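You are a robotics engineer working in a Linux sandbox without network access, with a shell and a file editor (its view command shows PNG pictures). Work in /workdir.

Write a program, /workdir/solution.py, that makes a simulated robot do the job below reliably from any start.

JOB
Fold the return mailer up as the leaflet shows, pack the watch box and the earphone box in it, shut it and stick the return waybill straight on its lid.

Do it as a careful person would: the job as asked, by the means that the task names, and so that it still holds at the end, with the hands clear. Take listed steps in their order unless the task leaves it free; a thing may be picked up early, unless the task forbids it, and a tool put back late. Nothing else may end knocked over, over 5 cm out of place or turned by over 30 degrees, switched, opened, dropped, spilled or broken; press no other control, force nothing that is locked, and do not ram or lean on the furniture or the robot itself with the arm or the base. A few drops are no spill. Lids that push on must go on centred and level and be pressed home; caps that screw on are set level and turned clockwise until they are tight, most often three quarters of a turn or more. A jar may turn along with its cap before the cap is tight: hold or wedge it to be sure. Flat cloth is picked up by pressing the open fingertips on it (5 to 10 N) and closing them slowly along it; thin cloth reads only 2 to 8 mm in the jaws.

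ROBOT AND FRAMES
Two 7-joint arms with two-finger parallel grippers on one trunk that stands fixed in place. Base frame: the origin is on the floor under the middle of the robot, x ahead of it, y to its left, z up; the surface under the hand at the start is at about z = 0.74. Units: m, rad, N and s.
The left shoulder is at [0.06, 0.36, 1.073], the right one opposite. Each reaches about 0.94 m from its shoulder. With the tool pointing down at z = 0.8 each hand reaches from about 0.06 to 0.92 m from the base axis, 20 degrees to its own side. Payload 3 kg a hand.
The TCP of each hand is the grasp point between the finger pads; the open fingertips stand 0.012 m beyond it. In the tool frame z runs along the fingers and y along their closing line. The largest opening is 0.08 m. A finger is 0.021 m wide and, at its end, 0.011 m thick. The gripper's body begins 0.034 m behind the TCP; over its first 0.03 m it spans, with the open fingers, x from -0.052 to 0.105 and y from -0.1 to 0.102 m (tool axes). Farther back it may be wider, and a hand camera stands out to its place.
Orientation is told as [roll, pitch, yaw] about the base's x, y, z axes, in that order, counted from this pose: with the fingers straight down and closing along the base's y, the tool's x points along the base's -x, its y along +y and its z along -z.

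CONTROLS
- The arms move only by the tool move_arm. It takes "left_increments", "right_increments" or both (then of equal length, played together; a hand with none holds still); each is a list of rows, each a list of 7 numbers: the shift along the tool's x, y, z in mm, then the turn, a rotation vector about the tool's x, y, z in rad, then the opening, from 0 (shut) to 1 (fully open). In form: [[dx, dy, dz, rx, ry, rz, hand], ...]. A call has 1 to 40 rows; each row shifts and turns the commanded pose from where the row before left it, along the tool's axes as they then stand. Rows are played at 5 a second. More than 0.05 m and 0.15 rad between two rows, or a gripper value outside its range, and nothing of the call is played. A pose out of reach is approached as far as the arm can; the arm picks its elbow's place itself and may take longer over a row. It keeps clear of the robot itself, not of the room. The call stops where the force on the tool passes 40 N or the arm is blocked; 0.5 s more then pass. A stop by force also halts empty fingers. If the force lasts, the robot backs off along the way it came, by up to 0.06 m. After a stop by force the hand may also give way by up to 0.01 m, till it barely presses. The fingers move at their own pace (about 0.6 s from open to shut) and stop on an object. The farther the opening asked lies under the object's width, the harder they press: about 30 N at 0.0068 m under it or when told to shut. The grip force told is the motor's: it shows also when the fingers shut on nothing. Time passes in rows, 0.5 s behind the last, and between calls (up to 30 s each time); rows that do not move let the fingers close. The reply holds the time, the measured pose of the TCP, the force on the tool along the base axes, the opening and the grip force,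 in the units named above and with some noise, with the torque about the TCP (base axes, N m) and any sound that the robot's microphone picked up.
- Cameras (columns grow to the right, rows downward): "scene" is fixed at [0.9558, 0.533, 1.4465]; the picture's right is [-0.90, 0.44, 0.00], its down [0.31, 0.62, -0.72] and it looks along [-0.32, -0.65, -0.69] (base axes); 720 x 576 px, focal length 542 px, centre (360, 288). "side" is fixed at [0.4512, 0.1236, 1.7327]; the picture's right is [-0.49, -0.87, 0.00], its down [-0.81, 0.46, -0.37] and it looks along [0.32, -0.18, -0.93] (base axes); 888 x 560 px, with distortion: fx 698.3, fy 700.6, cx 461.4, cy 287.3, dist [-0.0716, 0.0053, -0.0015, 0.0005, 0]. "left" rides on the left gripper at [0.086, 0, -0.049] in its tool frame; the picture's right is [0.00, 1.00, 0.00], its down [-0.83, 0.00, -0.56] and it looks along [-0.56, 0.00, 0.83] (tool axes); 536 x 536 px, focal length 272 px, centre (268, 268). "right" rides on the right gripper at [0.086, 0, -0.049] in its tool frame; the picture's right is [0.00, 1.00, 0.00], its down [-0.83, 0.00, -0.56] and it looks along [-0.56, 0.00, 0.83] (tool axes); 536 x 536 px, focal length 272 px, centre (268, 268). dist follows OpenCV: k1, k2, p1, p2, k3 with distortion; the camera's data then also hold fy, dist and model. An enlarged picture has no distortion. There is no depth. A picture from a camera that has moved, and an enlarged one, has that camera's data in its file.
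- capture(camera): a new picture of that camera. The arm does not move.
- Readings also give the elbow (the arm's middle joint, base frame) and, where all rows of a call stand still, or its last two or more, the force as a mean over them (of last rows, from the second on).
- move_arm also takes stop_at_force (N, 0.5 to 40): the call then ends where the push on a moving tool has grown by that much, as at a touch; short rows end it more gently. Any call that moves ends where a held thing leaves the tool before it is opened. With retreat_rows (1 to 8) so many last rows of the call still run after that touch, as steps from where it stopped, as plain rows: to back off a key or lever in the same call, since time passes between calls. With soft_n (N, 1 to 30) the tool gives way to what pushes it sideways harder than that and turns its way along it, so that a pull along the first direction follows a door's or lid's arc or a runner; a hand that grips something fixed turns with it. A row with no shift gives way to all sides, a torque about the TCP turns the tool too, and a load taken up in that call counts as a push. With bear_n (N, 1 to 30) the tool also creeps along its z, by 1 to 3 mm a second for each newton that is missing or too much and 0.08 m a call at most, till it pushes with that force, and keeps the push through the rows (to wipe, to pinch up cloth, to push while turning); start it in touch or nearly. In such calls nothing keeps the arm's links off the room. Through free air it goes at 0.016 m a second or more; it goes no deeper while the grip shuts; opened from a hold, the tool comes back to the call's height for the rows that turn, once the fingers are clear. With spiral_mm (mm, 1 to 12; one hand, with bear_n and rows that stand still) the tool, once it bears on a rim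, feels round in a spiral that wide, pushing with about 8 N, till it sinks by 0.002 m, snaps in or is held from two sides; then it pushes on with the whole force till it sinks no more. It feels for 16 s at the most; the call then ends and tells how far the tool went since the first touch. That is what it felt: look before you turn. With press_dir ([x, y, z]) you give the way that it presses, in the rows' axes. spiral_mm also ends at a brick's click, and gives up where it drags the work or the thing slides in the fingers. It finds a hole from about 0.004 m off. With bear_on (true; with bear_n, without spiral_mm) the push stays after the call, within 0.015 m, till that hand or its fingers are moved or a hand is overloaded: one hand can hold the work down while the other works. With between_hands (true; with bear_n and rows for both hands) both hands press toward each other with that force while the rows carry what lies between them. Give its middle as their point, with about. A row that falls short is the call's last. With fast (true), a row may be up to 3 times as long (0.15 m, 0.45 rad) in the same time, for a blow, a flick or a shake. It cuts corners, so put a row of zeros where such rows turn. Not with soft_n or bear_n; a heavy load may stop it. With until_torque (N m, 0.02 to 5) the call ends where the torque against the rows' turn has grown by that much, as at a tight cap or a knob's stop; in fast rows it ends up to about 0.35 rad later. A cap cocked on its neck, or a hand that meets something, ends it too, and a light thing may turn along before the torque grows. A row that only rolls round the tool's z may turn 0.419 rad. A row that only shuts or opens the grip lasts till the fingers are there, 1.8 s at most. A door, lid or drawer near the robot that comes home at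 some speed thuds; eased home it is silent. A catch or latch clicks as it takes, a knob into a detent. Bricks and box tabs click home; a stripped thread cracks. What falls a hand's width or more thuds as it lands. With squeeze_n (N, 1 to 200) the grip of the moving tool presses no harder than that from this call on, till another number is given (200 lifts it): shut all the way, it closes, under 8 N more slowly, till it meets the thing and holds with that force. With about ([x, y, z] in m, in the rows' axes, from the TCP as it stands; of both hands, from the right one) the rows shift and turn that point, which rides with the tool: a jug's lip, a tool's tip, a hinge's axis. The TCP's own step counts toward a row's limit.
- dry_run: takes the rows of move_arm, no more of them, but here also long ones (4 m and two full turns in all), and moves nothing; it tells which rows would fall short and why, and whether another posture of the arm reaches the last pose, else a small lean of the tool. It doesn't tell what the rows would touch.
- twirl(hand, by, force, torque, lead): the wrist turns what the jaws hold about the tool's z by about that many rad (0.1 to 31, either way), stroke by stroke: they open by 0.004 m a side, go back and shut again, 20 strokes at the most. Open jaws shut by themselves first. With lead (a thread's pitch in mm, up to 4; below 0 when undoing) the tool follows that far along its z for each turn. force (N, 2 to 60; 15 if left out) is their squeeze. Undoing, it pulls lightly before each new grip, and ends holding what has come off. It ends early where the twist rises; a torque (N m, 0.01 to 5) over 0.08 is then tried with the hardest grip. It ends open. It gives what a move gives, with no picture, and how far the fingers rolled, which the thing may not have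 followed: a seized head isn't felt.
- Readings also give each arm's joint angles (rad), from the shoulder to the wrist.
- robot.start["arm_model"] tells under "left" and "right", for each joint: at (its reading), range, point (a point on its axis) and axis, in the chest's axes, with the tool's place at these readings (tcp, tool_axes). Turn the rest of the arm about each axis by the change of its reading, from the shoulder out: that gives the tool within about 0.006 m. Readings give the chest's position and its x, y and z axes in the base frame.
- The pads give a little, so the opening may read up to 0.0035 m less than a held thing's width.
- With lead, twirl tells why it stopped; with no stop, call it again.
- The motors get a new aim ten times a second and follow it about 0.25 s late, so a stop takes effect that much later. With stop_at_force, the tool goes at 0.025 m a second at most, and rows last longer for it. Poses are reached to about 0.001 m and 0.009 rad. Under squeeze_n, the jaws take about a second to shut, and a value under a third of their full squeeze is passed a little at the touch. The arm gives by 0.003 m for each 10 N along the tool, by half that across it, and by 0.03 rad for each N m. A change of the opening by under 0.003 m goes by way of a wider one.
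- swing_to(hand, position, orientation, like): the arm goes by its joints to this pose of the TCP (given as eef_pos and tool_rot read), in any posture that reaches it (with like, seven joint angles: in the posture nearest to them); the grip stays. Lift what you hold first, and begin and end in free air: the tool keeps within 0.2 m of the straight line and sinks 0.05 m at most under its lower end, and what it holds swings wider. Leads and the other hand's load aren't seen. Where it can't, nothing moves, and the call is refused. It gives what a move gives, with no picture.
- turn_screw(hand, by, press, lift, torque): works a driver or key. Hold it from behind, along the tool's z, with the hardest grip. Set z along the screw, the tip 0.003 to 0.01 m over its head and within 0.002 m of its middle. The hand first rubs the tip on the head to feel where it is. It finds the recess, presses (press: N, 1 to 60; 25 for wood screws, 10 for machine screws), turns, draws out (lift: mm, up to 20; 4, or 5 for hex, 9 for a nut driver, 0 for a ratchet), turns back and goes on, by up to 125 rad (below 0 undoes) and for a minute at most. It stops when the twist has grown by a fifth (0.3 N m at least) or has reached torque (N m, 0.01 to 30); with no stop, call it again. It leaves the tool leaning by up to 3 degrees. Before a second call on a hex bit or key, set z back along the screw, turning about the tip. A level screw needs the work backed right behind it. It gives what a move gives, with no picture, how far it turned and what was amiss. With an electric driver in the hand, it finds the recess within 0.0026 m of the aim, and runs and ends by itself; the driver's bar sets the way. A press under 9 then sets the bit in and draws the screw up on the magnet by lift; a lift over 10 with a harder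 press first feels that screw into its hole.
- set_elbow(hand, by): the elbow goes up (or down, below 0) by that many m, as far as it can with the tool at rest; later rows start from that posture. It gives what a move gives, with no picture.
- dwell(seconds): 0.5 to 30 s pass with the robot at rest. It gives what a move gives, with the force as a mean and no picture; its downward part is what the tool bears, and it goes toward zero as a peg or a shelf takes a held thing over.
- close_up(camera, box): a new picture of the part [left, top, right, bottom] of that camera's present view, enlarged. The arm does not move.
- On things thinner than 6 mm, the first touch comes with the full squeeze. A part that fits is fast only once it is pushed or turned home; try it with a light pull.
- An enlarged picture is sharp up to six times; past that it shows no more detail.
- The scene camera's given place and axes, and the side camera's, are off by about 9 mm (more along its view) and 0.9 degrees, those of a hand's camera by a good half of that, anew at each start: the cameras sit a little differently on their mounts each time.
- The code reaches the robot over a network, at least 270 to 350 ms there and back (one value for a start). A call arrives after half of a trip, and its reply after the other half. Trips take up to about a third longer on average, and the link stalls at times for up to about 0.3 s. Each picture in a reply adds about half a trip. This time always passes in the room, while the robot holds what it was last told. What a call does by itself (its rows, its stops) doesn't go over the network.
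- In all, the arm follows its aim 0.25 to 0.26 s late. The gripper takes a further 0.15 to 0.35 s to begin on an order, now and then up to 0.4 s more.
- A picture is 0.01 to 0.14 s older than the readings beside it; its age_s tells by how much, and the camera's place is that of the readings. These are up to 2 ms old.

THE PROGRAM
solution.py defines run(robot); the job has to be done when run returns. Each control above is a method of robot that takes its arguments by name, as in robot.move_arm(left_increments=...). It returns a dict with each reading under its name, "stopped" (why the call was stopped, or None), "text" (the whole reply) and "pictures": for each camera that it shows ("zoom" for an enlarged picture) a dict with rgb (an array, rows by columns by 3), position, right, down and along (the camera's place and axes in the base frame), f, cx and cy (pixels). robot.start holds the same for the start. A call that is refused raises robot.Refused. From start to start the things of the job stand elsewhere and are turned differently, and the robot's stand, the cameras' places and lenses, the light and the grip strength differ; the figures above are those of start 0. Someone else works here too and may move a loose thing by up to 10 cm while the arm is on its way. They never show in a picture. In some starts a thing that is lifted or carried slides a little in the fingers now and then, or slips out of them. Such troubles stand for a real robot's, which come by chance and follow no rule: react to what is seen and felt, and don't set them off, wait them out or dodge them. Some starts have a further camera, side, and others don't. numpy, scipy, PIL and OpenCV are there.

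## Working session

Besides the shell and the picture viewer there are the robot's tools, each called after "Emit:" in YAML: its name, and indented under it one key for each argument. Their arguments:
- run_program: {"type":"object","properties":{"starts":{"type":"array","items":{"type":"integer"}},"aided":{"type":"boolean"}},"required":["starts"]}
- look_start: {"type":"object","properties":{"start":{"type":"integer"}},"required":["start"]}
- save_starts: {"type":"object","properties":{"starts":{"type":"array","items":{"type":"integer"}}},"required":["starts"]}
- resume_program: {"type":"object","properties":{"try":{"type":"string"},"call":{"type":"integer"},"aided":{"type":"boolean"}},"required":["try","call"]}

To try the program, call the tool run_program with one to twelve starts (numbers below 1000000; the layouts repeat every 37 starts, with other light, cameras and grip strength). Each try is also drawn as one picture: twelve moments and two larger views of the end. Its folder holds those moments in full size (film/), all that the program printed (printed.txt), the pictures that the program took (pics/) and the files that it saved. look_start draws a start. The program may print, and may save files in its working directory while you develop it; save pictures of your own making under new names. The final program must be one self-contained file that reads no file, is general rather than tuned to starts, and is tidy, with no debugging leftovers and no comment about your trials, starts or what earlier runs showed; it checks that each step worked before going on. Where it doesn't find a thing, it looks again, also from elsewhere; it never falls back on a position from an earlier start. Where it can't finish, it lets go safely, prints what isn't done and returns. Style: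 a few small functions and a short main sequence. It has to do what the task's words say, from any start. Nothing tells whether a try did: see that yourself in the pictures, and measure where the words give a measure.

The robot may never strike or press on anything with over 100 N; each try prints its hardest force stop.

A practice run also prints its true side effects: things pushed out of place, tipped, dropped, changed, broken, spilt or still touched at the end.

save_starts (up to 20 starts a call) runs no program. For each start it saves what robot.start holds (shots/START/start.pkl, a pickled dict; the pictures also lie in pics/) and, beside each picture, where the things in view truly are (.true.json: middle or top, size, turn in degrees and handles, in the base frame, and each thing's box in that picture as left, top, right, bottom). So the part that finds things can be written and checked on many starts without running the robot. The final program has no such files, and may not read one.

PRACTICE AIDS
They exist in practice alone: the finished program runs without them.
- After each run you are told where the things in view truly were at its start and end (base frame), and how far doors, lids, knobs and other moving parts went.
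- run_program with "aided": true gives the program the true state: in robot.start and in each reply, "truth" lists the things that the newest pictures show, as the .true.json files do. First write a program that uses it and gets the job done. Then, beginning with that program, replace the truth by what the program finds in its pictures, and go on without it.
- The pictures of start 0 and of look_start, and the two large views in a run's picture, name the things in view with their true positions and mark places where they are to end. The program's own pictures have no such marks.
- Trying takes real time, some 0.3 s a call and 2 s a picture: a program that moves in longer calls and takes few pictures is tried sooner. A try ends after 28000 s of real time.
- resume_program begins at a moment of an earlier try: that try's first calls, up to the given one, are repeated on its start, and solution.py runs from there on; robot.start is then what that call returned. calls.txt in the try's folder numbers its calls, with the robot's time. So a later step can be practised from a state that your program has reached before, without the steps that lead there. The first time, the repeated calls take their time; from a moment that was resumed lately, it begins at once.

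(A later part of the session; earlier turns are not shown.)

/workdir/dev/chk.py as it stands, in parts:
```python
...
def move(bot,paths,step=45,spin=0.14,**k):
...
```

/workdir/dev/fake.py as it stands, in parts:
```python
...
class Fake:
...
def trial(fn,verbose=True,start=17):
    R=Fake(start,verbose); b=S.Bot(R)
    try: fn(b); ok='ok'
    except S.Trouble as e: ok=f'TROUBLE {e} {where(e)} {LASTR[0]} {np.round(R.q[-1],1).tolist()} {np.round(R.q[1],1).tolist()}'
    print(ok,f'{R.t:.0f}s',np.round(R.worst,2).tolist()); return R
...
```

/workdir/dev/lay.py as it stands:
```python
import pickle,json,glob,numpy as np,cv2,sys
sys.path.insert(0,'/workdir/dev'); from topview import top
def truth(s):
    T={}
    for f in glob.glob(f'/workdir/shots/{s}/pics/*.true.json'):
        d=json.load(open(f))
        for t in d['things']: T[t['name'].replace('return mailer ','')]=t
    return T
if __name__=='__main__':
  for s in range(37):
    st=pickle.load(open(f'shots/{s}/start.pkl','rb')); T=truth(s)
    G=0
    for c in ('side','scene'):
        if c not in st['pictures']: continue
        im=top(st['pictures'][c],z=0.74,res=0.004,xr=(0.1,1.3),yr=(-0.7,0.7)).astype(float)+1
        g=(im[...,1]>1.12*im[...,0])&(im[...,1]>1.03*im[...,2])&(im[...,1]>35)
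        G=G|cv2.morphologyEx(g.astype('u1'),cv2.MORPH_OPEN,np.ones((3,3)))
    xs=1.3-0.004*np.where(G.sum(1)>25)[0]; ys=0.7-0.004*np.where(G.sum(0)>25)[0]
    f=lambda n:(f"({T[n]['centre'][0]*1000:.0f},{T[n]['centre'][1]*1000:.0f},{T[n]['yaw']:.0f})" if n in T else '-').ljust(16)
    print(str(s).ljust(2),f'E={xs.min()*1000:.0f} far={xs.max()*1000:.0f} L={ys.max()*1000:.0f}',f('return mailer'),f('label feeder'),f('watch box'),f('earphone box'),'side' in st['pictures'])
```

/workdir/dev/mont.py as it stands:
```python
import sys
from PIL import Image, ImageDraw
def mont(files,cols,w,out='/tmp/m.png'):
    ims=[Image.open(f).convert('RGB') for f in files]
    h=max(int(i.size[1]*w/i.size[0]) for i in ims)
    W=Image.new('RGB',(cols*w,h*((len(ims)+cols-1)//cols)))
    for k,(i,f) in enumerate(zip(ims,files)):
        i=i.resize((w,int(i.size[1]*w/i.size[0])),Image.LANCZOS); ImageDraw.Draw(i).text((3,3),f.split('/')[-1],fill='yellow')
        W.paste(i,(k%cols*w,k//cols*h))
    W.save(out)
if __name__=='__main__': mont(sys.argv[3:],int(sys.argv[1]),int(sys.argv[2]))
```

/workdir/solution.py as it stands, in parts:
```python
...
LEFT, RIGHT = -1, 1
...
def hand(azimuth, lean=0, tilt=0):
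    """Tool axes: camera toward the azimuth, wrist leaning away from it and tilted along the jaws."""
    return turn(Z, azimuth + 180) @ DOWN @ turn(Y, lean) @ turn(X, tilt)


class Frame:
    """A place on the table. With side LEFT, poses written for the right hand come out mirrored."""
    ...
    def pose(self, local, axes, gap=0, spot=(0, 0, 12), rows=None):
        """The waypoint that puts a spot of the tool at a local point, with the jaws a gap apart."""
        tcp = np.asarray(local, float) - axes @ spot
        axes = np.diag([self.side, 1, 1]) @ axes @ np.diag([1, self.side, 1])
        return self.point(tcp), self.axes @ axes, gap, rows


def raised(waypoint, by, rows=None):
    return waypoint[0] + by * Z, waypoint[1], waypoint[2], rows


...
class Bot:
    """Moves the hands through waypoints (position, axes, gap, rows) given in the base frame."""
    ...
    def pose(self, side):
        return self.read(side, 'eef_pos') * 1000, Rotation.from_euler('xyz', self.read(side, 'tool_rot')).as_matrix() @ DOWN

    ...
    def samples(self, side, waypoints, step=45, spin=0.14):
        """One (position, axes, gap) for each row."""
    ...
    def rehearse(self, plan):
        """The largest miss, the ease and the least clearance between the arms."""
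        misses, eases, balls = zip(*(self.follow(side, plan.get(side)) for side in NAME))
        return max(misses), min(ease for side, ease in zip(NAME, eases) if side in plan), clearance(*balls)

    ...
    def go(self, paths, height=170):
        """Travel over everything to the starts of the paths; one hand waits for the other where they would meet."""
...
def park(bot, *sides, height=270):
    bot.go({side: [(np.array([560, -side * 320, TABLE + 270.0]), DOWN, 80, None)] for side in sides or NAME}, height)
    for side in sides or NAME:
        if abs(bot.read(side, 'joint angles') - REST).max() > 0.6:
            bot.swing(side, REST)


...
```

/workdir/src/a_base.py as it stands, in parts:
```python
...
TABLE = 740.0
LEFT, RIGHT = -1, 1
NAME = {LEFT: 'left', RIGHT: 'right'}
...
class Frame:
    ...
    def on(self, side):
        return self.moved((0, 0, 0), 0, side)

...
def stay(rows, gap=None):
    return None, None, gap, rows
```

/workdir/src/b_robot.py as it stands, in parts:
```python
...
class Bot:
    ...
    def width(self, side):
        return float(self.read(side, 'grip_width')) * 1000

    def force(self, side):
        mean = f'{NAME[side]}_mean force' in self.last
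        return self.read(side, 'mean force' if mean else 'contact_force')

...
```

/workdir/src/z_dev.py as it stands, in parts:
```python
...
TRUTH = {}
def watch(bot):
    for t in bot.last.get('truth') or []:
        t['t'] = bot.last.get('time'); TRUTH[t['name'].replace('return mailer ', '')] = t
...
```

View /workdir/runs/047_start17/film.png

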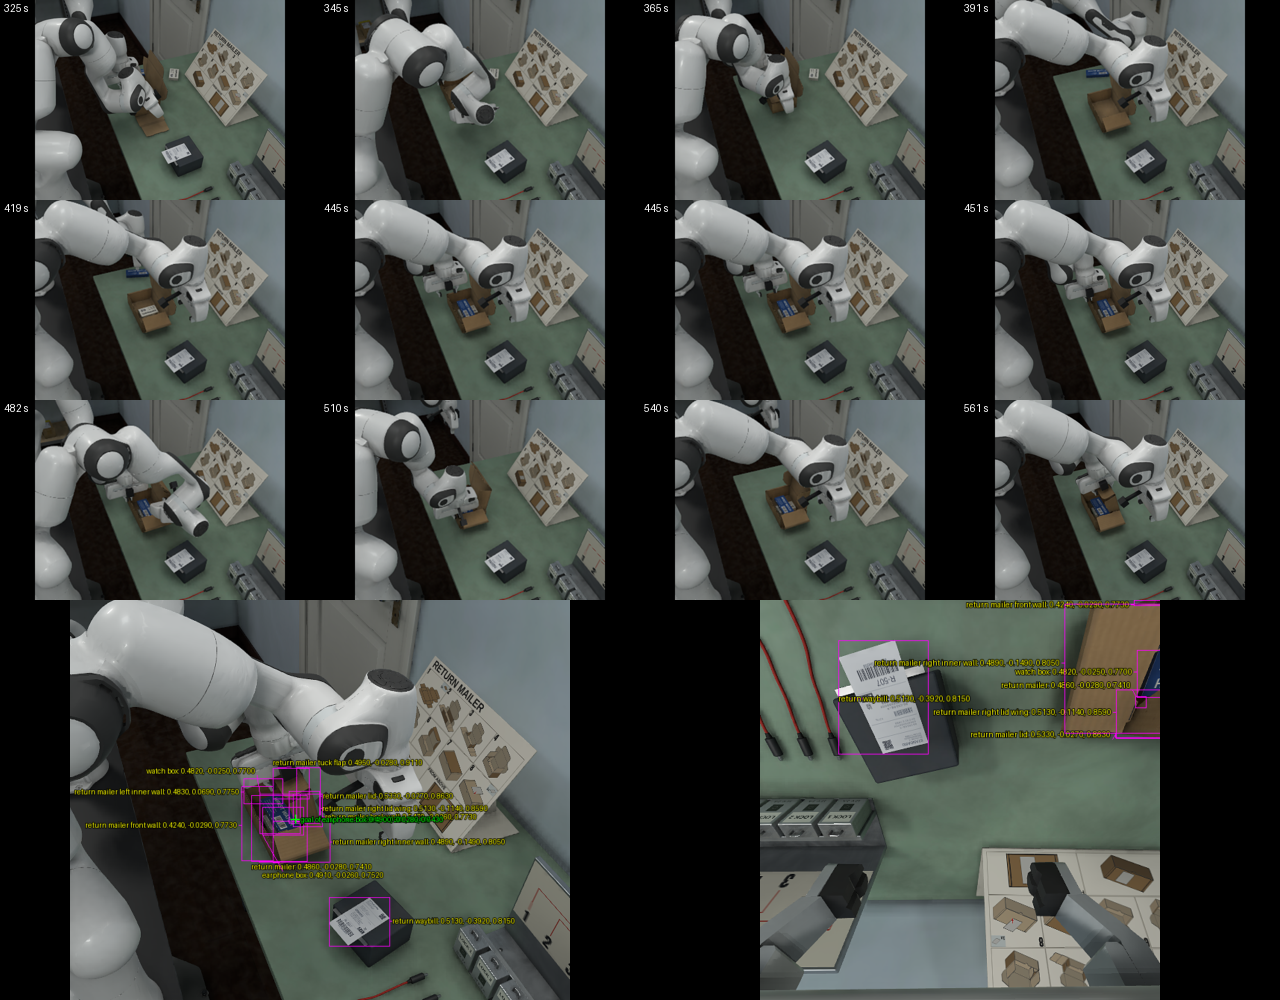

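```bash
cd /workdir; ls runs/047_start17 runs/047_start17/pics runs/047_start17/film; cat runs/046_start17/printed.txt; sed -n 95,200p runs/047_start17/calls.txt | cut -c1-150
```

```text
runs/047_start17:
calls.txt
film
film.png
moves.pkl
pics
printed.txt
solution.py

runs/047_start17/film:
00_325s.png
01_345s.png
02_365s.png
03_391s.png
04_419s.png
05_445s.png
06_445s.png
07_451s.png
08_482s.png
09_510s.png
10_540s.png
11_561s.png

runs/047_start17/pics:
170_scene.json
170_scene.png
171_zoom.json
171_zoom.png
172_side.json
172_side.png
173_zoom.json
173_zoom.png
180_zoom.json
180_zoom.png
181_zoom.json
181_zoom.png
191_zoom.json
191_zoom.png
192_zoom.json
192_zoom.png
200_zoom.json
200_zoom.png
201_zoom.json
201_zoom.png
203_zoom.json
203_zoom.png
204_zoom.json
204_zoom.png
345s on finger | front=88 Lbackear=90 Lfrontear=90 Linner=98 Louter=90 Lwalltop=81 Rbackear=80 Rfrontear=84 Rinner=7 Router=42 Rwalltop=8 | M [509.  80.   1.] -90.0 0  | FL [-0.1  0.8  1.7] FR [ 0.7 -1.2 -0.4] w 2.6 0.0 
350s flap | back=84 front=88 Lbackear=90 Lfrontear=90 Linner=98 Louter=90 Lwalltop=81 Rfrontear=85 Router=42 | M [509.  81.   1.] -90.0 0  | FL [-0.4  0.  -0.9] FR [ 0.   0.  -0.6] w 2.6 0.0 
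361s over | front=88 Lbackear=90 Lfrontear=90 Linner=98 Louter=90 Lwalltop=81 Rbackear=90 Rfrontear=90 Rinner=12 Router=90 Rwalltop=66 | M [510.  81.   1.] -90.0 0  | FL [ 0.6 -0.1 -0.6] FR [-0.6 -0.   2.7] w 2.6 45.1 
366s down | front=89 Lbackear=90 Lfrontear=90 Linner=98 Louter=90 Lwalltop=81 Rbackear=89 Rfrontear=90 Rinner=66 Router=89 Rwalltop=96 | M [508.  80.   1.] -90.0 0  | FL [-0.9 -1.4 -2.1] FR [1.1 1.6 2.6] w 2.6 19.7 
369s squeezed | front=89 Lbackear=90 Lfrontear=90 Linner=98 Louter=90 Lwalltop=81 Rbackear=90 Rfrontear=90 Rinner=111 Router=90 Rwalltop=69 | M [509.  80.   2.] -90.0 1  | FL [-1.6  2.5  1. ] FR [ 1.5 -2.8 -1.5] w 2.6 8.8 
   >> heard: click, click
372s pressed 22 29.2 | front=89 Lbackear=90 Lfrontear=90 Linner=98 Louter=90 Lwalltop=81 Rbackear=90 Rfrontear=90 Rinner=100 Router=90 Rwalltop=81 | M [508.  82.   1.] -90.0 0  | FL [-0.8  3.6 -1. ] FR [-4.3 -7.7 22.1] w 2.6 9.6 
376s done | front=89 Lbackear=90 Lfrontear=90 Linner=98 Louter=90 Lwalltop=81 Rbackear=90 Rfrontear=90 Rinner=99 Router=90 Rwalltop=81 | M [509.  81.   1.] -90.0 0  | FL [-0.6  1.6 -1.3] FR [ 0.6  0.  -0.6] w 2.6 30.0 
392s end | back=86 Lbackear=90 Lfrontear=90 Linner=98 Louter=90 Lwalltop=81 | M [511.  80.   0.] -91.0 0  | FL [ 0.6  0.  -1. ] FR [ 0.6 -0.1  0.4] w 80.1 79.9 
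95 317.7 s swing_to
96 319.2 s swing_to
97 324.7 s move_arm
98 328.2 s move_arm
99 330.0 s move_arm
100 335.4 s move_arm
101 338.6 s move_arm
102 340.7 s move_arm
103 344.6 s move_arm
104 349.9 s move_arm
105 354.7 s move_arm
106 360.8 s move_arm
107 365.4 s move_arm
108 368.3 s move_arm
109 370.4 s move_arm
110 374.2 s move_arm
111 375.7 s move_arm
112 378.6 s move_arm
113 381.3 s move_arm
114 383.6 s move_arm
115 391.2 s move_arm
116 394.5 s move_arm
117 397.6 s move_arm
118 401.0 s move_arm
119 406.1 s move_arm
120 410.0 s move_arm
121 418.5 s move_arm
122 422.4 s move_arm
123 425.1 s move_arm
124 428.7 s move_arm
125 433.9 s move_arm
126 437.6 s move_arm
127 444.7 s move_arm
128 449.6 s move_arm
129 450.7 s move_arm
130 451.0 s capture
131 451.6 s close_up
132 452.1 s capture
133 452.6 s close_up
134 457.4 s move_arm
135 468.1 s move_arm
136 472.8 s move_arm
137 482.3 s move_arm
138 484.7 s move_arm
139 485.1 s close_up
140 485.6 s close_up
141 492.4 s move_arm
142 494.7 s move_arm
143 500.3 s move_arm
144 504.4 s move_arm
145 509.5 s move_arm
146 514.7 s move_arm
147 523.8 s move_arm
148 526.3 s move_arm
149 526.6 s close_up
150 527.1 s close_up
151 532.2 s move_arm
152 534.5 s move_arm
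153 540.1 s move_arm
154 544.5 s move_arm
155 549.4 s move_arm
156 553.7 s move_arm
157 554.0 s close_up
158 554.5 s close_up
159 557.8 s move_arm
160 558.1 s close_up
161 558.6 s close_up
162 560.5 s move_arm
```

```bash
cd /workdir; python3 dev/mont.py 3 560 runs/047_start17/pics/{180,181,191,192,200,201,203,204}_zoom.png runs/047_start17/film/02_365s.png
```

```text
(no output)
```

View /tmp/m.png

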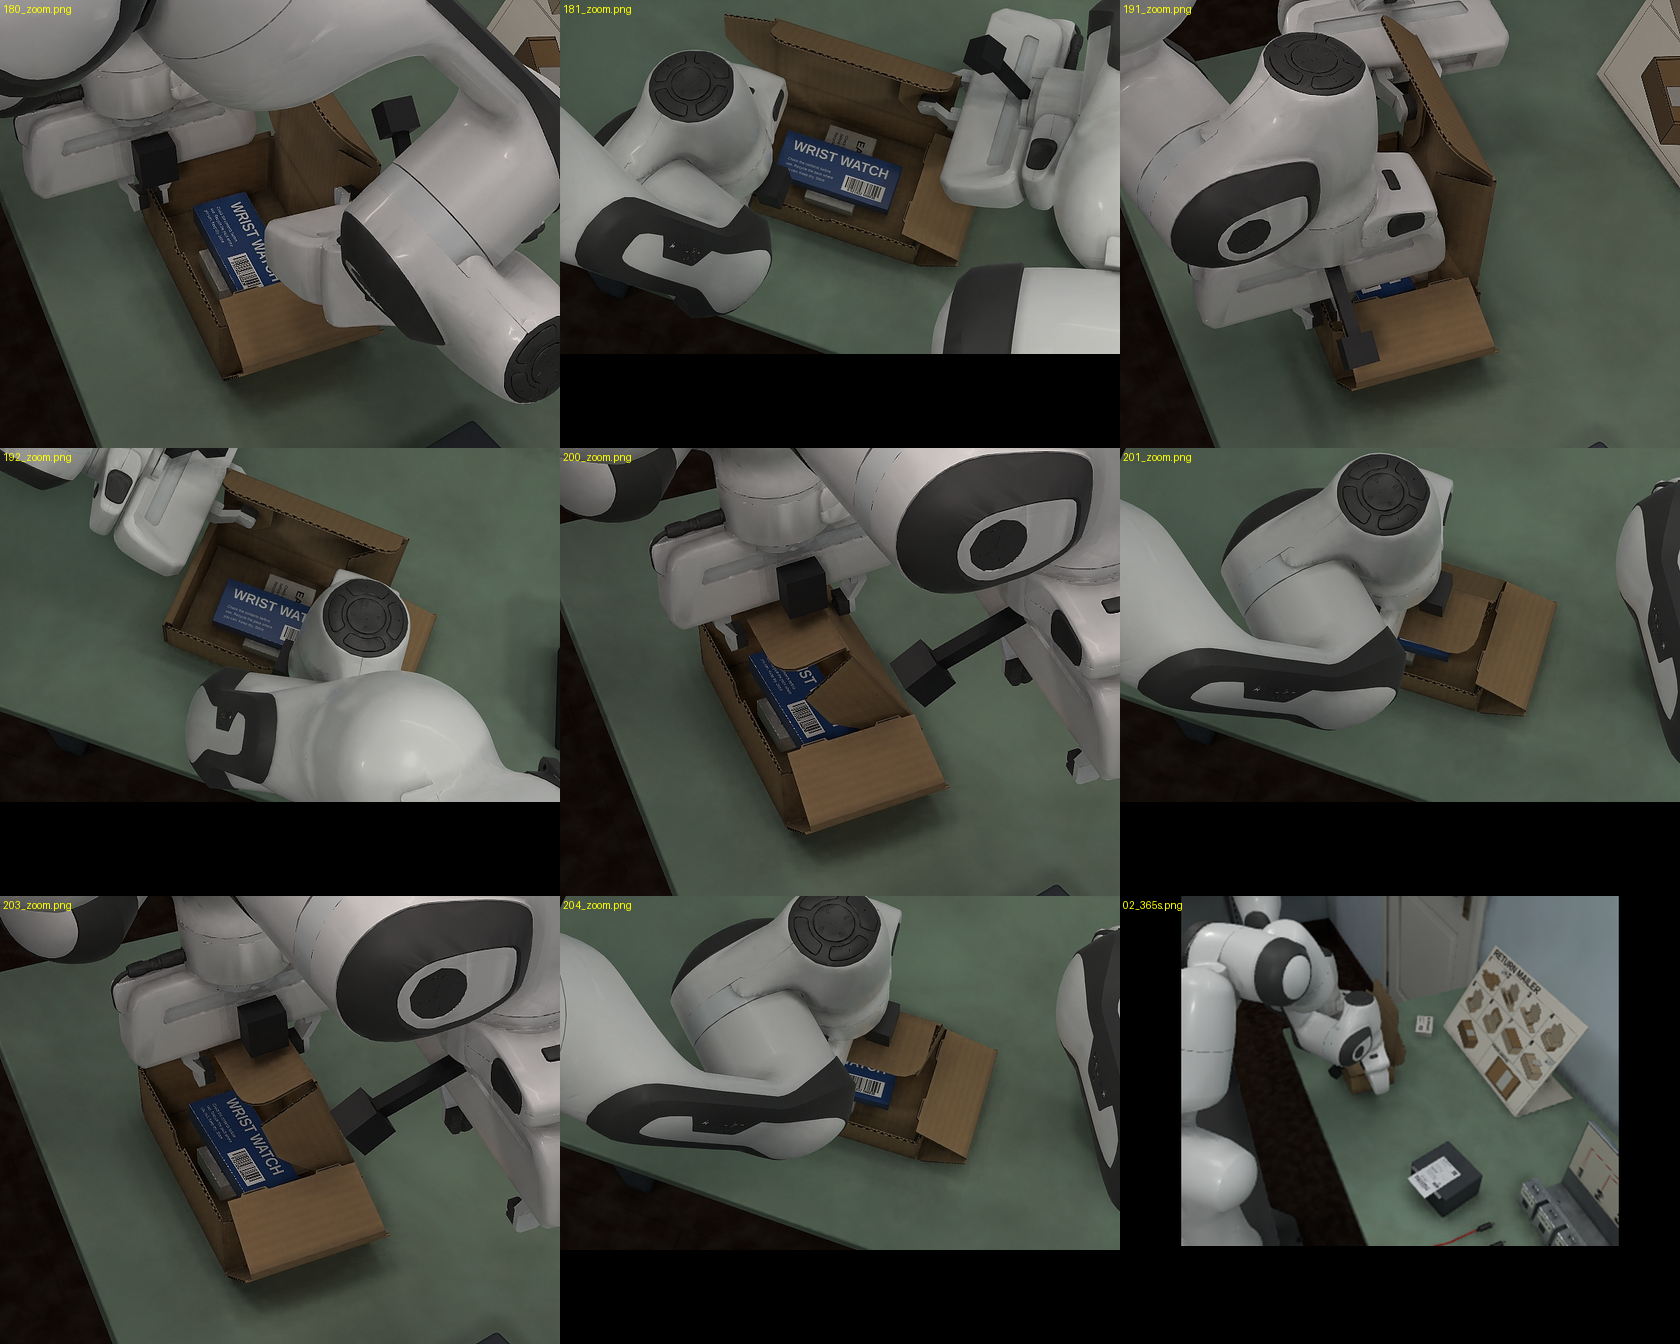

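```bash
cd /workdir; cat dev/g.py; cat dev/last.py; cat mk; python3 - <<'E'
import pickle
L=pickle.load(open('runs/047_start17/moves.pkl','rb'))
for l in L[-5:]:
    print([x for x in l[4].split('\n') if x.startswith('left') or 'stop' in x][:6]); print('aim',l[2][-1][-1][0].round(1) if -1 in l[2] else None)
E
```

```text
import sys; sys.path.insert(0,'/workdir/dev')
from fake import *
from solution import *
def mirror(P): return [(-x,y) for x,y in P][::-1]
def sym(P): return P+mirror(P)
PAN={'base':(None,None,None,sym([(103.3,-61.5),(103.3,61.5)])),
 'front':('base',(0,-61.5),(-1,0),sym([(100,-124.4),(100,-61.5)])),
 'back':('base',(0,61.5),(1,0),sym([(100,61.5),(100,124.4)])),
 'lid':('back',(0,124.4),(1,0),sym([(92,124.4),(92,244.5)])),
 'tuck':('lid',(0,244.5),(1,0),sym([(87.5,244.5),(87.5,280),(81,295),(66,302)]))}
ear=[(100,64.5),(153,64.5),(157,68.5),(157,106.5),(132,120),(100,122.5)]
for n,par,x,P in (('bear','back',100,ear),('fear','front',100,[(x,-y) for x,y in ear][::-1]),
   ('wing','lid',92,[(92,127),(100,128),(110,133),(118,139),(128,151),(137,164),(146,177.5),(146,218.5),(92,238)]),
   ('outer','base',103.3,[(103.3,-63.5),(166.3,-63.5),(166.3,63.5),(103.3,63.5)]),
   ('top','outer',166.3,[(166.3,-59.3),(173.1,-59.3),(173.1,59.3),(166.3,59.3)]),
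   ('inner','top',173.1,[(173.1,-59.3),(234,-56.3),(234,56.3),(173.1,59.3)])):
    for s,k in ((1,'R'),(-1,'L')):
        PAN[k+n]=(par if par in PAN else k+par,(s*x,0),(0,-s),P if s>0 else mirror(P))
def panels(A):
    T={}
    for n,(par,piv,ax,P) in PAN.items():
        if par is None: T[n]=(np.eye(3),np.array([0,0,1.5+A.get('z',0)])); continue
        R,t=T[par]; Q=S.turn([*ax,0],A.get(n,A.get(n[1:],0))); p=np.array([*piv,0])
        T[n]=(R@Q,t+R@(p-Q@p))
    return T
def box(x,y,z,d=5):
    g=[np.linspace(a,b,int(abs(b-a)/d)+2) for a,b in (x,y,z)]
    P=np.array(np.meshgrid(*g,indexing='ij')).reshape(3,-1).T
    m=np.zeros(len(P),bool)
    for i in range(3): m|=(P[:,i]==g[i][0])|(P[:,i]==g[i][-1])
    return P[m]
def hand_parts(g):
    o={}; w=g/2
    for s,k in ((1,'f+'),(-1,'f-')):
        o[k]=np.array([(x,s*(w+t),z) for z in np.linspace(12,-34,17) for x in (-10,-5,0,5,10) for t in (0,11+max(0,-z+2)*15/36)])
    o['body']=np.vstack([box((-19,19),(-100,100),(-34,-100)),box((-31,31),(-100,100),(-62,-95))])
    o['block']=box((-52,-28),(-20,20),(-40,-85)); o['cam']=np.vstack([box((76,108),(-20,20),(-40,-76)),box((30,80),(-8,8),(-68,-92))])
    o['wrist']=np.array([(50*np.cos(a),50*np.sin(a),z) for a in np.arange(0,6.28,.15) for z in range(-290,-105,8)])
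    return o
def pdist(P,T,n):
    R,t=T[n]; L=(P-t)@R; V=np.array(PAN[n][3],float); E=np.roll(V,-1,0)-V
    D=L[:,None,:2]-V; u=np.clip((D*E).sum(2)/(E*E).sum(1),0,1)
    d=np.linalg.norm(D-u[...,None]*E,axis=2).min(1); ins=((E[:,0]*D[...,1]-E[:,1]*D[...,0])>=0).all(1)
    return np.hypot(np.where(ins,0,d),np.maximum(abs(L[:,2])-1.5,0))

class F0(S.Frame):
    def __init__(s,side=RIGHT): S.Frame.__init__(s,0,0,0,side,0)
M0=F0()
def L0(): return F0(LEFT)
def placed(w): return {k:w[0]+P@w[1].T for k,P in hand_parts(w[2]).items()}
def clear(w,A,lim=8):
    T=panels(A); out=[]
    for k,P in placed(w).items():
        for n in PAN:
            d=pdist(P,T,n).min()
            if d<(lim if k[0]!='f' else 3): out.append(f'{k}/{n}:{d:.0f}')
        if P[:,2].min()<lim and k[0]!='f' or P[:,2].min()<1: out.append(f'{k}/table:{P[:,2].min():.0f}')
    return ' '.join(out)
def hgap(a,b):
    from scipy.spatial import cKDTree
    return cKDTree(np.vstack(list(placed(a).values()))).query(np.vstack(list(placed(b).values())))[0].min()
def draw(frames,sc=0.9):
    rows=[]
    for view in (((1,0,0),(0,0,1)),((1,0,0),(0,1,0)),((0,1,0),(0,0,1))):
        ims=[]; U=np.array(view,float)
        for ws,A in frames:
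            im=np.full((300,460,3),255,'u1'); c=np.array([230,280 if view[1][2] else 170]); f=lambda P:(c+sc*(P@U.T)*[1,-1]).astype(int)
            for w in ws:
                for k,P in placed(w).items():
                    col={'cam':(0,0,0),'block':(200,0,0),'body':(170,170,170),'wrist':(215,215,215)}.get(k,(0,150,0))
                    cv2.polylines(im,[cv2.convexHull(f(P))],True,col,1)
            for n,(R,t) in panels(A).items():
                cv2.polylines(im,[f(np.array([[*p,0] for p in PAN[n][3]])@R.T+t)],True,(0,90,200),1)
            ims.append(im)
        rows.append(np.hstack(ims))
    cv2.imwrite('/tmp/m.png',np.vstack(rows))
def gaps(w,As,skip=()):
    best=(999,'')
    P=placed(w)
    for A in As:
        T=panels(A)
        for k,Q in P.items():
            best=min(best,(Q[:,2].min()-3,k+'/table'))
            for n in PAN:
                if n[0]=='L' or (k[0],n) in skip or (k,n) in skip: continue
                best=min(best,(pdist(Q[::2] if len(Q)>400 else Q,T,n).min(),k+'/'+n))
    return best
def search(f,x0,sig,lo,hi,n=250,seed=0):
    rng=np.random.default_rng(seed); x=np.array(x0,float); v=f(x)
    for i in range(n):
        y=np.clip(x+rng.normal(size=len(x))*sig*(1-i/n*.85)*(rng.random(len(x))<.6),lo,hi); u=f(y)
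        if u[0]>v[0]: x,v=y,u
    return x.round(),v
def _samp(n,d=5):
    V=np.array(PAN[n][3],float); lo,hi=V.min(0),V.max(0); E=np.roll(V,-1,0)-V
    G=np.array(np.meshgrid(np.arange(lo[0],hi[0],2*d),np.arange(lo[1],hi[1],2*d))).reshape(2,-1).T
    G=G[[cv2.pointPolygonTest(V.astype('f4'),(float(a),float(b)),False)>0 for a,b in G]]
    B=np.vstack([v+np.linspace(0,1,int(np.linalg.norm(e)/d)+2)[:,None]*e for v,e in zip(V,E)])
    P=np.vstack([G,B]); return np.c_[P,np.zeros(len(P))]
SAMP={n:_samp(n) for n in PAN}
def cloud(As,drop=''):
    P,N=[],[]
    for A in As:
        for n,(R,t) in panels(A).items():
            if n[0] in drop: continue
            P.append(SAMP[n]@R.T+t); N+=[n]*len(P[-1])
    return np.vstack(P),np.array(N)
def boxes(g):
    w=g/2; B={'body':((-19,-102,-100),(19,102,-34)),'body2':((-31,-102,-95),(31,102,-62)),'block':((-52,-20,-85),(-28,20,-40)),'cam':((76,-20,-76),(108,20,-40)),'arm':((30,-8,-92),(80,8,-68)),'wrist':((-45,-45,-300),(45,45,-105))}
    for s,k in ((1,'f+'),(-1,'f-')):
        for j,(z0,z1,t) in enumerate(((-2,12,11),(-18,-2,18),(-34,-18,25))): B[k+str(j)]=((-10.5,min(s*w,s*(w+t)),z0),(10.5,max(s*w,s*(w+t)),z1))
    return B
def fast(w,C,skip=(),extra=None):
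    P,N=C; L=(P-w[0])@w[1]; best=(999,'')
    for k,(lo,hi) in boxes(w[2]).items():
        lo,hi=np.array(lo),np.array(hi); q=abs(L-(lo+hi)/2)-(hi-lo)/2
        d=np.linalg.norm(np.maximum(q,0),axis=1)+np.minimum(q.max(1),0)-1.5
        for a,n in skip:
            if k.startswith(a): d[N==n]=999
        i=d.argmin(); best=min(best,(round(float(d[i]),1),k+'/'+N[i]))
        z=w[0][2]+w[1][2]@((lo+hi)/2)-abs(w[1][2])@((hi-lo)/2); best=min(best,(round(float(z),1)-3,k+'/table'))
    return best
import sys; sys.path.insert(0,'/workdir/dev')
from fake import *
R=Fake(17); L=pickle.load(open(sys.argv[1]+'/moves.pkl','rb')); a0,q0,plan,q1,text=L[-1]
a,b=[R.arm[h].balls(q1[h],20) for h in S.NAME]; D=np.linalg.norm(a[:,None,:3]-b[None,:,:3],axis=2)-a[:,None,3]-b[None,:,3]
best={}
for i in range(len(a)):
    for j in range(len(b)): k=(BALL[i],BALL[j]); best[k]=min(best.get(k,999),round(D[i,j]))
print(sorted(best.items(),key=lambda k:k[1])[:5])
for h,rows in plan.items():
    q=q0[h]; print('start',q.round(2).tolist(),'end',q1[h].round(2).tolist(),len(rows)); p=R.arm[h].forward(q1[h])[0]
    for i,(P,A,g) in enumerate(rows):
        q,e=R.arm[h].solve(q,P,A)
        if i%int(sys.argv[2])==0: print(i,q.round(2).tolist(),round(e,1),round(np.linalg.norm(P-p)))
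print(text[-400:])
#!/bin/bash
cd /workdir; cat src/[a-y]_*.py src/z_dev.py src/m.py > solution.py; python3 -c "import solution"
['left_eef_pos: [0.5625, -0.0229, 0.9922]', 'left_tool_rot: [-0.002, -0.004, -1.553]', 'left_contact_force: [0.1, 0.2, 0.1]', 'left_torque: [-0.03, 0.03, 0.0]', 'left_grip_width: 0.0798', 'left_gripper_force: 0.0']
aim [563.4 -23.1 993.4]
['left_eef_pos: [0.507, -0.0248, 0.9143]', 'left_tool_rot: [-0.169, -0.005, -1.552]', 'left_contact_force: [0.1, 0.8, 2.4]', 'left_mean force: [1.13, 0.56, 3.04]', 'left_torque: [-0.02, -0.09, -0.02]', 'left_grip_width: 0.0799']
aim [508.3 -24.  913.8]
['left_eef_pos: [0.4834, -0.0257, 0.8734]', 'left_tool_rot: [0.053, -0.014, -1.551]', 'left_contact_force: [-1.8, 7.3, 26.7]', 'left_mean force: [-2.02, 7.93, 27.36]', 'left_torque: [0.15, -1.69, 0.01]', 'left_grip_width: 0.0801']
aim [482.8 -24.5 860.6]
['left_eef_pos: [0.5017, -0.0255, 0.8788]', 'left_tool_rot: [0.068, 0.0, -1.557]', 'left_contact_force: [1.6, 5.4, 34.9]', 'left_mean force: [0.59, 5.74, 34.13]', 'left_torque: [1.44, -2.01, 0.33]', 'left_grip_width: 0.0685']
aim [498.3 -24.2 860.6]
['left_eef_pos: [0.5004, -0.0274, 0.882]', 'left_tool_rot: [0.19, -0.002, -1.552]', 'left_contact_force: [6.1, 0.4, 20.7]', 'left_torque: [1.48, -1.5, -0.53]', 'left_grip_width: 0.0586', 'left_gripper_force: 29.9']
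aim [485.8 -24.4 836.7]
```

```bash
cd /workdir; cat dev/fake.py dev/chk.py dev/states.py; python3 dev/lay.py
```

```text
import sys,pickle,json,numpy as np,cv2,traceback
sys.path.insert(0,'/workdir'); import solution as S
from scipy.spatial.transform import Rotation as Rot
BALL=['body']*16+['neck']*4+['block']*2+['cam']*3+(['finger']*3+['plug'])*2+['wrist','wristB','linkA','linkB','linkC','linkD','linkE','fore','fore','flange','elbow','upper']
class Fake:
    class Refused(Exception): pass
    def __init__(s,start=17,verbose=True):
        st=pickle.load(open(f'/workdir/shots/{start}/start.pkl','rb')); st.pop('truth',None); s.start=st; s.v=verbose
        s.arm={h:S.Arm(st,h) for h in S.NAME}; s.q={h:np.array(st[S.NAME[h]+'_joint angles']) for h in S.NAME}
        s.c={h:s.arm[h].forward(s.q[h])[:2] for h in S.NAME}; s.g={h:80 for h in S.NAME}; s.t=0; s.log=[]; s.worst=(9,999); s.start=dict(st,**s.reply())
    def reply(s):
        r={'stopped':None,'text':'heard: click, click','time':s.t,'pictures':s.start['pictures']}
        for h,n in S.NAME.items():
            p,R=s.c[h]; r.update({n+'_eef_pos':p/1000,n+'_tool_rot':Rot.from_matrix(R@S.DOWN.T).as_euler('xyz'),n+'_joint angles':s.q[h],n+'_grip_width':max(s.g[h],2.5)/1000,n+'_contact_force':np.zeros(3)})
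        return r
    def move_arm(s,**k):
        rows={h:k[n+'_increments'] for h,n in S.NAME.items() if n+'_increments' in k}; room=(9,); cl=999; fast=0; who=0
        for i in range(len(next(iter(rows.values())))):
            for h,rr in rows.items():
                r=np.array(rr[i]); assert np.linalg.norm(r[:3])<=50 and np.linalg.norm(r[3:6])<=.15,r
                p,R=s.c[h]; s.c[h]=(p+R@r[:3],R@cv2.Rodrigues(r[3:6])[0]); s.g[h]=r[6]*80
                q,e=s.arm[h].solve(s.q[h],*s.c[h]); fast=max(fast,abs(q-s.q[h]).max()); s.q[h]=q; L=s.arm[h].limits; d=np.minimum(q-L[:,0],L[:,1]-q); room=min(room,(round(float(d.min()),2),S.NAME[h][0]+str(d.argmin()+1)))
            a,b=[s.arm[h].balls(s.q[h],s.g[h]) for h in S.NAME]; D=np.linalg.norm(a[:,None,:3]-b[None,:,:3],axis=2)-a[:,None,3]-b[None,:,3]; who=(divmod(int(D.argmin()),len(b)) if D.min()<cl else who); cl=min(cl,D.min()); s.t+=.2; s.log.append(({h:(*s.c[h],s.g[h]/80) for h in S.NAME},where()))
        s.t+=.85; s.worst=(min(s.worst[0],room[0]),min(s.worst[1],cl))
        if s.v and (room[0]<.15 or cl<45 or fast>.35 or s.v>1): print(f'{s.t:.0f}s',where(),'room',room,'clear',round(cl),[BALL[i] for i in who],'fast',round(fast,2),np.round(s.q[-1],1).tolist(),np.round(s.q[1],1).tolist())
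        return s.reply()
    def dwell(s,seconds): s.t+=seconds+.3; return s.reply()
    def swing_to(s,hand,position,orientation,like):
        h=1 if hand=='right' else -1; s.c[h]=(np.array(position)*1000,Rot.from_euler('xyz',orientation).as_matrix()@S.DOWN); s.q[h],e=s.arm[h].solve(np.array(like),*s.c[h],30); s.t+=2.5; s.v and print('  swing',hand,where(),s.q[h].round(1).tolist()); return s.reply()
def where(e=None):
    F=traceback.extract_stack() if e is None else traceback.extract_tb(e.__traceback__)
    return '>'.join(f'{f.name}:{f.lineno}' for f in F if 'solution' in f.filename and f.name not in('move','go','main','run','visit','arrange','swing'))
def trial(fn,verbose=True,start=17):
    R=Fake(start,verbose); b=S.Bot(R)
    try: fn(b); ok='ok'
    except S.Trouble as e: ok=f'TROUBLE {e} {where(e)} {LASTR[0]} {np.round(R.q[-1],1).tolist()} {np.round(R.q[1],1).tolist()}'
    print(ok,f'{R.t:.0f}s',np.round(R.worst,2).tolist()); return R
_reh=S.Bot.rehearse; LASTR=[None]
def _rehearse(s,plan): r=_reh(s,plan); LASTR[0]=np.round(r,2).tolist(); return r
S.Bot.rehearse=_rehearse
# offline: travel moves against the card
exec(open('/workdir/dev/g.py').read())
import inspect
exec(open('/workdir/dev/states.py').read())
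_go=S.Bot.go; _move=S.Bot.move; CUR=[None]; COUNT={}
def go(bot,paths,height=170):
    fr=[f for f in inspect.stack() if 'solution' in f.filename and f.function not in('visit','go')][0]
    key=id(fr.frame),fr.function
    if COUNT.get('k')!=key: COUNT.update(k=key,n=0,keep=fr.frame)
    n=COUNT['n']; COUNT['n']+=1; loc=fr.frame.f_locals
    CUR[0]=(fr.function,n,loc.get('frame'),loc.get('side'))
    _go(bot,paths,height); CUR[0]=None
def move(bot,paths,step=45,spin=0.14,**k):
    if CUR[0] and (CUR[0][0],CUR[0][1]) in STATES:
        fn,n,frame,side=CUR[0]; As=STATES[fn,n]
        if side==LEFT: As=[{({'L':'R','R':'L'}.get(k[0],k[0])+k[1:]):v for k,v in A.items()} for A in As]
        C=cloud(As); frame=frame.on(RIGHT)
        for h,p in paths.items():
            r=[(fast((frame.local(P),frame.axes.T@R,g),C),i) for i,(P,R,g) in enumerate(bot.samples(h,p))]
            if min(r)[0][0]<12: print('  CARD',fn,n,S.NAME[h],min(r),'of',len(r))
    _move(bot,paths,step,spin,**k)
S.Bot.go=go; S.Bot.move=move
R=trial(S.main,int(sys.argv[1]) if len(sys.argv)>1 else 0)
def B(**k): return [dict(dict(back=b,front=88),**k) for b in (74,82,90)]
STATES={('overbend_back_wall',0):[dict(front=68,back=b) for b in (28,40)],
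('fold_ears',0):B(),('fold_ears',1):B(Rbear=45),('fold_ears',2):B(Rbear=45,Rfear=84),
('raise_side_wall',0):B(Rbear=75,Rfear=84),('nudge_back_wall',0):[dict(back=b,front=88,Rbear=80,Rfear=84,Router=42) for b in (66,80)],
('roll_side_wall',0):B(Rbear=80,Rfear=84,Router=42)}

TRAY=dict(back=86,front=88.5,fear=90,bear=90,outer=90,top=81,inner=98)
STATES.update({('pack',n):[TRAY] for n in range(2)}); STATES.update({('fold_tuck',0):[TRAY],('fold_wing',0):[dict(TRAY,tuck=50)],('shut_lid',0):[dict(TRAY,tuck=50,wing=95)]})
0  E=460 far=1176 L=340 (680,-90,127)    (776,-402,-79)   (600,166,156)    (859,243,-158)   True
1  E=356 far=1096 L=484 (477,107,-94)    (541,-292,-57)   (553,363,151)    (801,320,-166)   True
2  E=264 far=984 L=392 (473,23,-97)     -                (385,329,9)      (608,309,-155)   True
3  E=388 far=1084 L=440 (565,59,-114)    (658,-273,-113)  (533,363,18)     (752,315,99)     True
4  E=384 far=1092 L=436 (499,21,-70)     (508,-279,-89)   (459,367,-58)    (705,338,96)     True
5  E=272 far=992 L=364 (462,-39,-56)    -                (392,245,0)      (608,276,-66)    True
6  E=356 far=1056 L=240 (508,-125,-117)  (540,-481,-108)  (621,160,-16)    (773,1,39)       True
7  E=320 far=1024 L=228 (508,-102,-126)  (459,-497,-123)  (426,156,-12)    (737,133,-135)   True
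8  E=380 far=1088 L=288 (493,-69,-84)    (526,-439,-123)  (542,225,176)    (746,151,-129)   True
9  E=424 far=1136 L=256 (570,-94,-114)   (699,-445,-53)   (533,163,2)      (805,52,159)     True
10 E=380 far=1096 L=348 (539,-48,-109)   -                (529,264,16)     (706,189,-89)    True
11 E=284 far=992 L=284 (449,-95,-87)    (512,-404,-69)   (397,199,-148)   (679,141,-178)   True
12 E=328 far=1056 L=392 (497,3,-125)     (536,-328,-82)   (404,278,76)     (697,276,123)    True
13 E=336 far=1040 L=352 (466,-21,-108)   (471,-385,-58)   (486,256,-174)   (708,173,-6)     True
14 E=328 far=1028 L=248 (467,-160,-78)   (631,-406,-108)  (510,178,9)      (661,112,-177)   True
15 E=288 far=1032 L=400 (480,16,-106)    (638,-306,-107)  (405,319,-52)    (705,181,102)    True
16 E=368 far=1072 L=384 (551,-19,-69)    (515,-334,-97)   (432,280,-87)    (663,326,-19)    True
17 E=304 far=1052 L=340 (496,-49,-85)    (547,-357,-88)   (570,255,-16)    (752,164,-120)   True
18 E=396 far=1104 L=340 (496,-78,-78)    (712,-354,-96)   (576,244,-14)    (766,207,-161)   True
19 E=424 far=1116 L=340 (583,-59,-79)    (653,-391,-126)  (546,245,-171)   (714,194,11)     True
20 E=304 far=1040 L=440 (484,57,-98)     (439,-283,-75)   (465,345,0)      (648,263,-157)   True
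21 E=432 far=1128 L=444 (557,44,-90)     (741,-237,-80)   (499,354,91)     (827,243,-148)   True
22 E=888 far=1044 L=428 (570,57,-88)     -                (580,360,-90)    (729,338,105)    True
23 E=324 far=1020 L=288 (517,-110,-79)   (674,-434,-69)   (453,195,3)      (598,172,109)    True
24 E=432 far=1160 L=440 (577,38,-70)     (609,-297,-71)   (590,356,2)      (733,341,-106)   True
25 E=308 far=1040 L=340 (468,-38,-116)   -                (502,283,-7)     (681,139,-157)   True
26 E=384 far=1104 L=224 (500,-155,-108)  -                (720,77,139)     (466,127,113)    True
27 E=308 far=1044 L=348 (437,-61,-91)    (467,-401,-56)   (523,268,73)     (721,178,-1)     True
28 E=328 far=1036 L=412 (474,11,-96)     (566,-351,-92)   (450,300,34)     (764,292,-32)    True
29 E=432 far=1144 L=296 (532,-60,-93)    -                (548,223,19)     (749,187,8)      True
30 E=296 far=1040 L=292 (452,-113,-69)   (628,-407,-66)   (490,206,11)     (669,168,-124)   True
31 E=384 far=1120 L=268 (525,-177,-60)   (570,-499,-99)   (497,168,172)    (758,137,50)     True
32 E=276 far=988 L=288 (431,-61,-110)   (533,-425,-74)   (681,118,169)    (645,223,8)      True
33 E=328 far=1032 L=392 (506,8,-109)     (611,-291,-75)   (530,298,-14)    (684,279,142)    True
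34 E=280 far=988 L=320 (414,-26,-120)   (434,-366,-100)  (412,250,174)    (700,208,-99)    True
35 E=444 far=1004 L=216 (608,-71,-123)   -                (520,157,90)     (750,181,14)     True
36 E=328 far=1020 L=300 (475,-79,-95)    (516,-444,-104)  (448,201,17)     (770,131,-93)    True
```

```bash
cd /workdir; cat > dev/lab.py <<'E'
import sys; sys.path.insert(0,'/workdir/dev')
from fake import *
from solution import *
import glob
def truth(n):
    T={}
    for f in glob.glob(f'/workdir/shots/{n}/pics/*.true.json'):
        for t in json.load(open(f))['things']: T[t['name']]=t
    return T
if __name__=='__main__':
  zs=set()
  for n in range(37):
    T=truth(n); zs.add((T['return mailer']['centre'][2],T.get('return waybill',{'centre':[0,0,0]})['centre'][2]))
  print(zs); print(truth(17)['return waybill'])
  for n in (17,0,1,7,9,14,16,20,21,27,34,31):
    t=truth(n)['return waybill']; F=Frame(t['centre'][0]*1000,t['centre'][1]*1000,t['yaw']); out=[]
    for e in (35,45,55,65):
      for az in (0,180):
        R=Fake(n,False); b=S.Bot(R); A=hand(az,0,(90-e)*(1 if az==0 else -1))
        w=F.pose((0,-37,75),A,30)
        assert (F.axes.T@w[1])[1,2]>0
        try:
            park(b,RIGHT); b.go({RIGHT:[raised(w,40),w,raised(w,100)]},150); ease=b.rehearse({RIGHT:b.samples(RIGHT,[w,raised(w,100)])})[1]; out.append(f'{ease:.1f}')
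        except Trouble: out.append(' - ')
    print(n,F.origin.round(),F.yaw,out)
E
python3 dev/lab.py
```

```text
{(0.741, 0.815)}
{'name': 'return waybill', 'centre': [0.515, -0.358, 0.815], 'size': [0.06, 0.102, 0.0], 'yaw': -88.0, 'tilt': 0, 'foot_top_z': [0.814, 0.816]}
17 [ 515. -358.  740.] -88.0 [' - ', ' - ', '0.3', '0.3', '0.4', '0.4', '0.5', '0.5']
0 [ 744. -408.  740.] -79.0 ['0.2', '1.0', '1.0', '1.0', '1.0', '1.0', '1.0', '1.0']
1 [ 514. -309.  740.] -57.0 [' - ', '1.0', ' - ', '1.0', '0.3', '1.0', '0.1', '1.0']
7 [ 432. -480.  740.] -123.0 ['0.4', '0.3', '0.7', '0.8', '1.0', '1.0', '1.0', '0.9']
9 [ 674. -464.  740.] -53.0 ['0.4', '1.0', '0.9', '1.0', '1.0', '1.0', '1.0', '1.0']
14 [ 600. -396.  740.] -108.0 ['0.9', '0.9', '1.0', '1.0', '1.0', '1.0', '1.0', '1.0']
16 [ 483. -330.  740.] -97.0 ['0.3', '0.3', '0.6', '0.5', '0.9', '1.0', '1.0', '0.9']
20 [ 408. -291.  740.] -75.0 [' - ', ' - ', '-10.3', '-9.3', '0.2', '0.3', '-0.1', '-0.1']
21 [ 709. -242.  740.] -80.0 ['0.5', '0.5', '1.0', '1.0', '1.0', '1.0', '1.0', '1.0']
27 [ 441. -419.  740.] -56.0 [' - ', '0.6', '-0.1', '0.6', '0.1', '0.6', '0.4', '0.7']
34 [ 403. -361.  740.] -100.0 [' - ', ' - ', '0.0', '0.0', '0.2', '0.2', '0.7', ' - ']
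31 [ 539. -493.  740.] -99.0 [' - ', '-0.2', ' - ', '0.9', '0.4', '1.0', '1.0', '1.0']
```

```bash
cd /workdir; cp src/m.py dev/m_047.py; cat > src/m.py <<'E'
def main(bot):
    watch(bot); aided = 'truth' in bot.last
    def shoot(*sides):
        for s in sides:
            if aided: bot.last = bot.robot.capture(camera=NAME[s]); watch(bot)
    def at(x, y, z, axes): return [(np.array([x, y, TABLE + z], float), axes, 80, None)]
    bot.go({s: at(480, -s * 260, 380, hand(180, 17)) for s in NAME}, 270); shoot(LEFT, RIGHT)
    bot.go({s: at(520, -s * 230, 290, hand(-s * 90, 5)) for s in NAME}, 270); shoot(LEFT, RIGHT)
    t = TRUTH.get('return waybill') or dict(centre=(.515, -.358), yaw=-88); print(TRUTH.get('return mailer'), t)
    F = Frame(t['centre'][0] * 1000, t['centre'][1] * 1000, t['yaw'])
    A = hand(180, 0, -35); w = F.pose((0, -37, 75), A, 36)
    back = (w[0] - 45 * w[1][:, 2], w[1], 36, None)
    def zoom():
        if aided: bot.robot.close_up(camera='right', box=[68, 136, 468, 536]); bot.last = bot.robot.capture(camera='left'); print(bot.last['time'], bot.width(RIGHT), bot.force(RIGHT), [x for x in bot.last['truth'] if 'way' in x['name']])
    bot.go({LEFT: [F.on(LEFT).pose((330, -40, 190), hand(0, -15), 80)]}, 270)
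    bot.go({RIGHT: [back, w, raised(w, 100)]}, 200); zoom()
    bot.move({RIGHT: [raised(w, 0, 6), stay(4, 0)]}); zoom()
    bot.move({RIGHT: [F.pose((0, -37 - 60, 85), A, 0, rows=12), stay(2)]}); zoom()
    bot.move({RIGHT: [F.pose((0, -37 - 90, 170), A, 0, rows=10), stay(4)]}); zoom()
    bot.move({RIGHT: [stay(6, 40)]}); zoom()
E
./mk; python3 - <<'E'
import sys; sys.path.insert(0,'/workdir/dev')
from fake import *
trial(S.main)
E
```

```text
None {'centre': (0.515, -0.358), 'yaw': -88}
  swing right  [0.6, -0.2, -0.3, 2.3, -0.2, 1.0, -1.2]
  swing right  [1.0, -0.2, -0.7, 2.3, -0.2, 1.0, -1.1]
  swing right  [1.3, -0.8, -1.7, 2.8, -2.3, 0.5, -3.2]
TROUBLE the arms cannot make this move  [10.07, -1.02, 216.24] [0.5, 0.2, 0.2, 2.3, 0.3, 0.5, -1.1] [1.3, -0.8, -1.8, 2.9, -2.5, 0.6, -3.1] 29s [0.16, 98.61]
```

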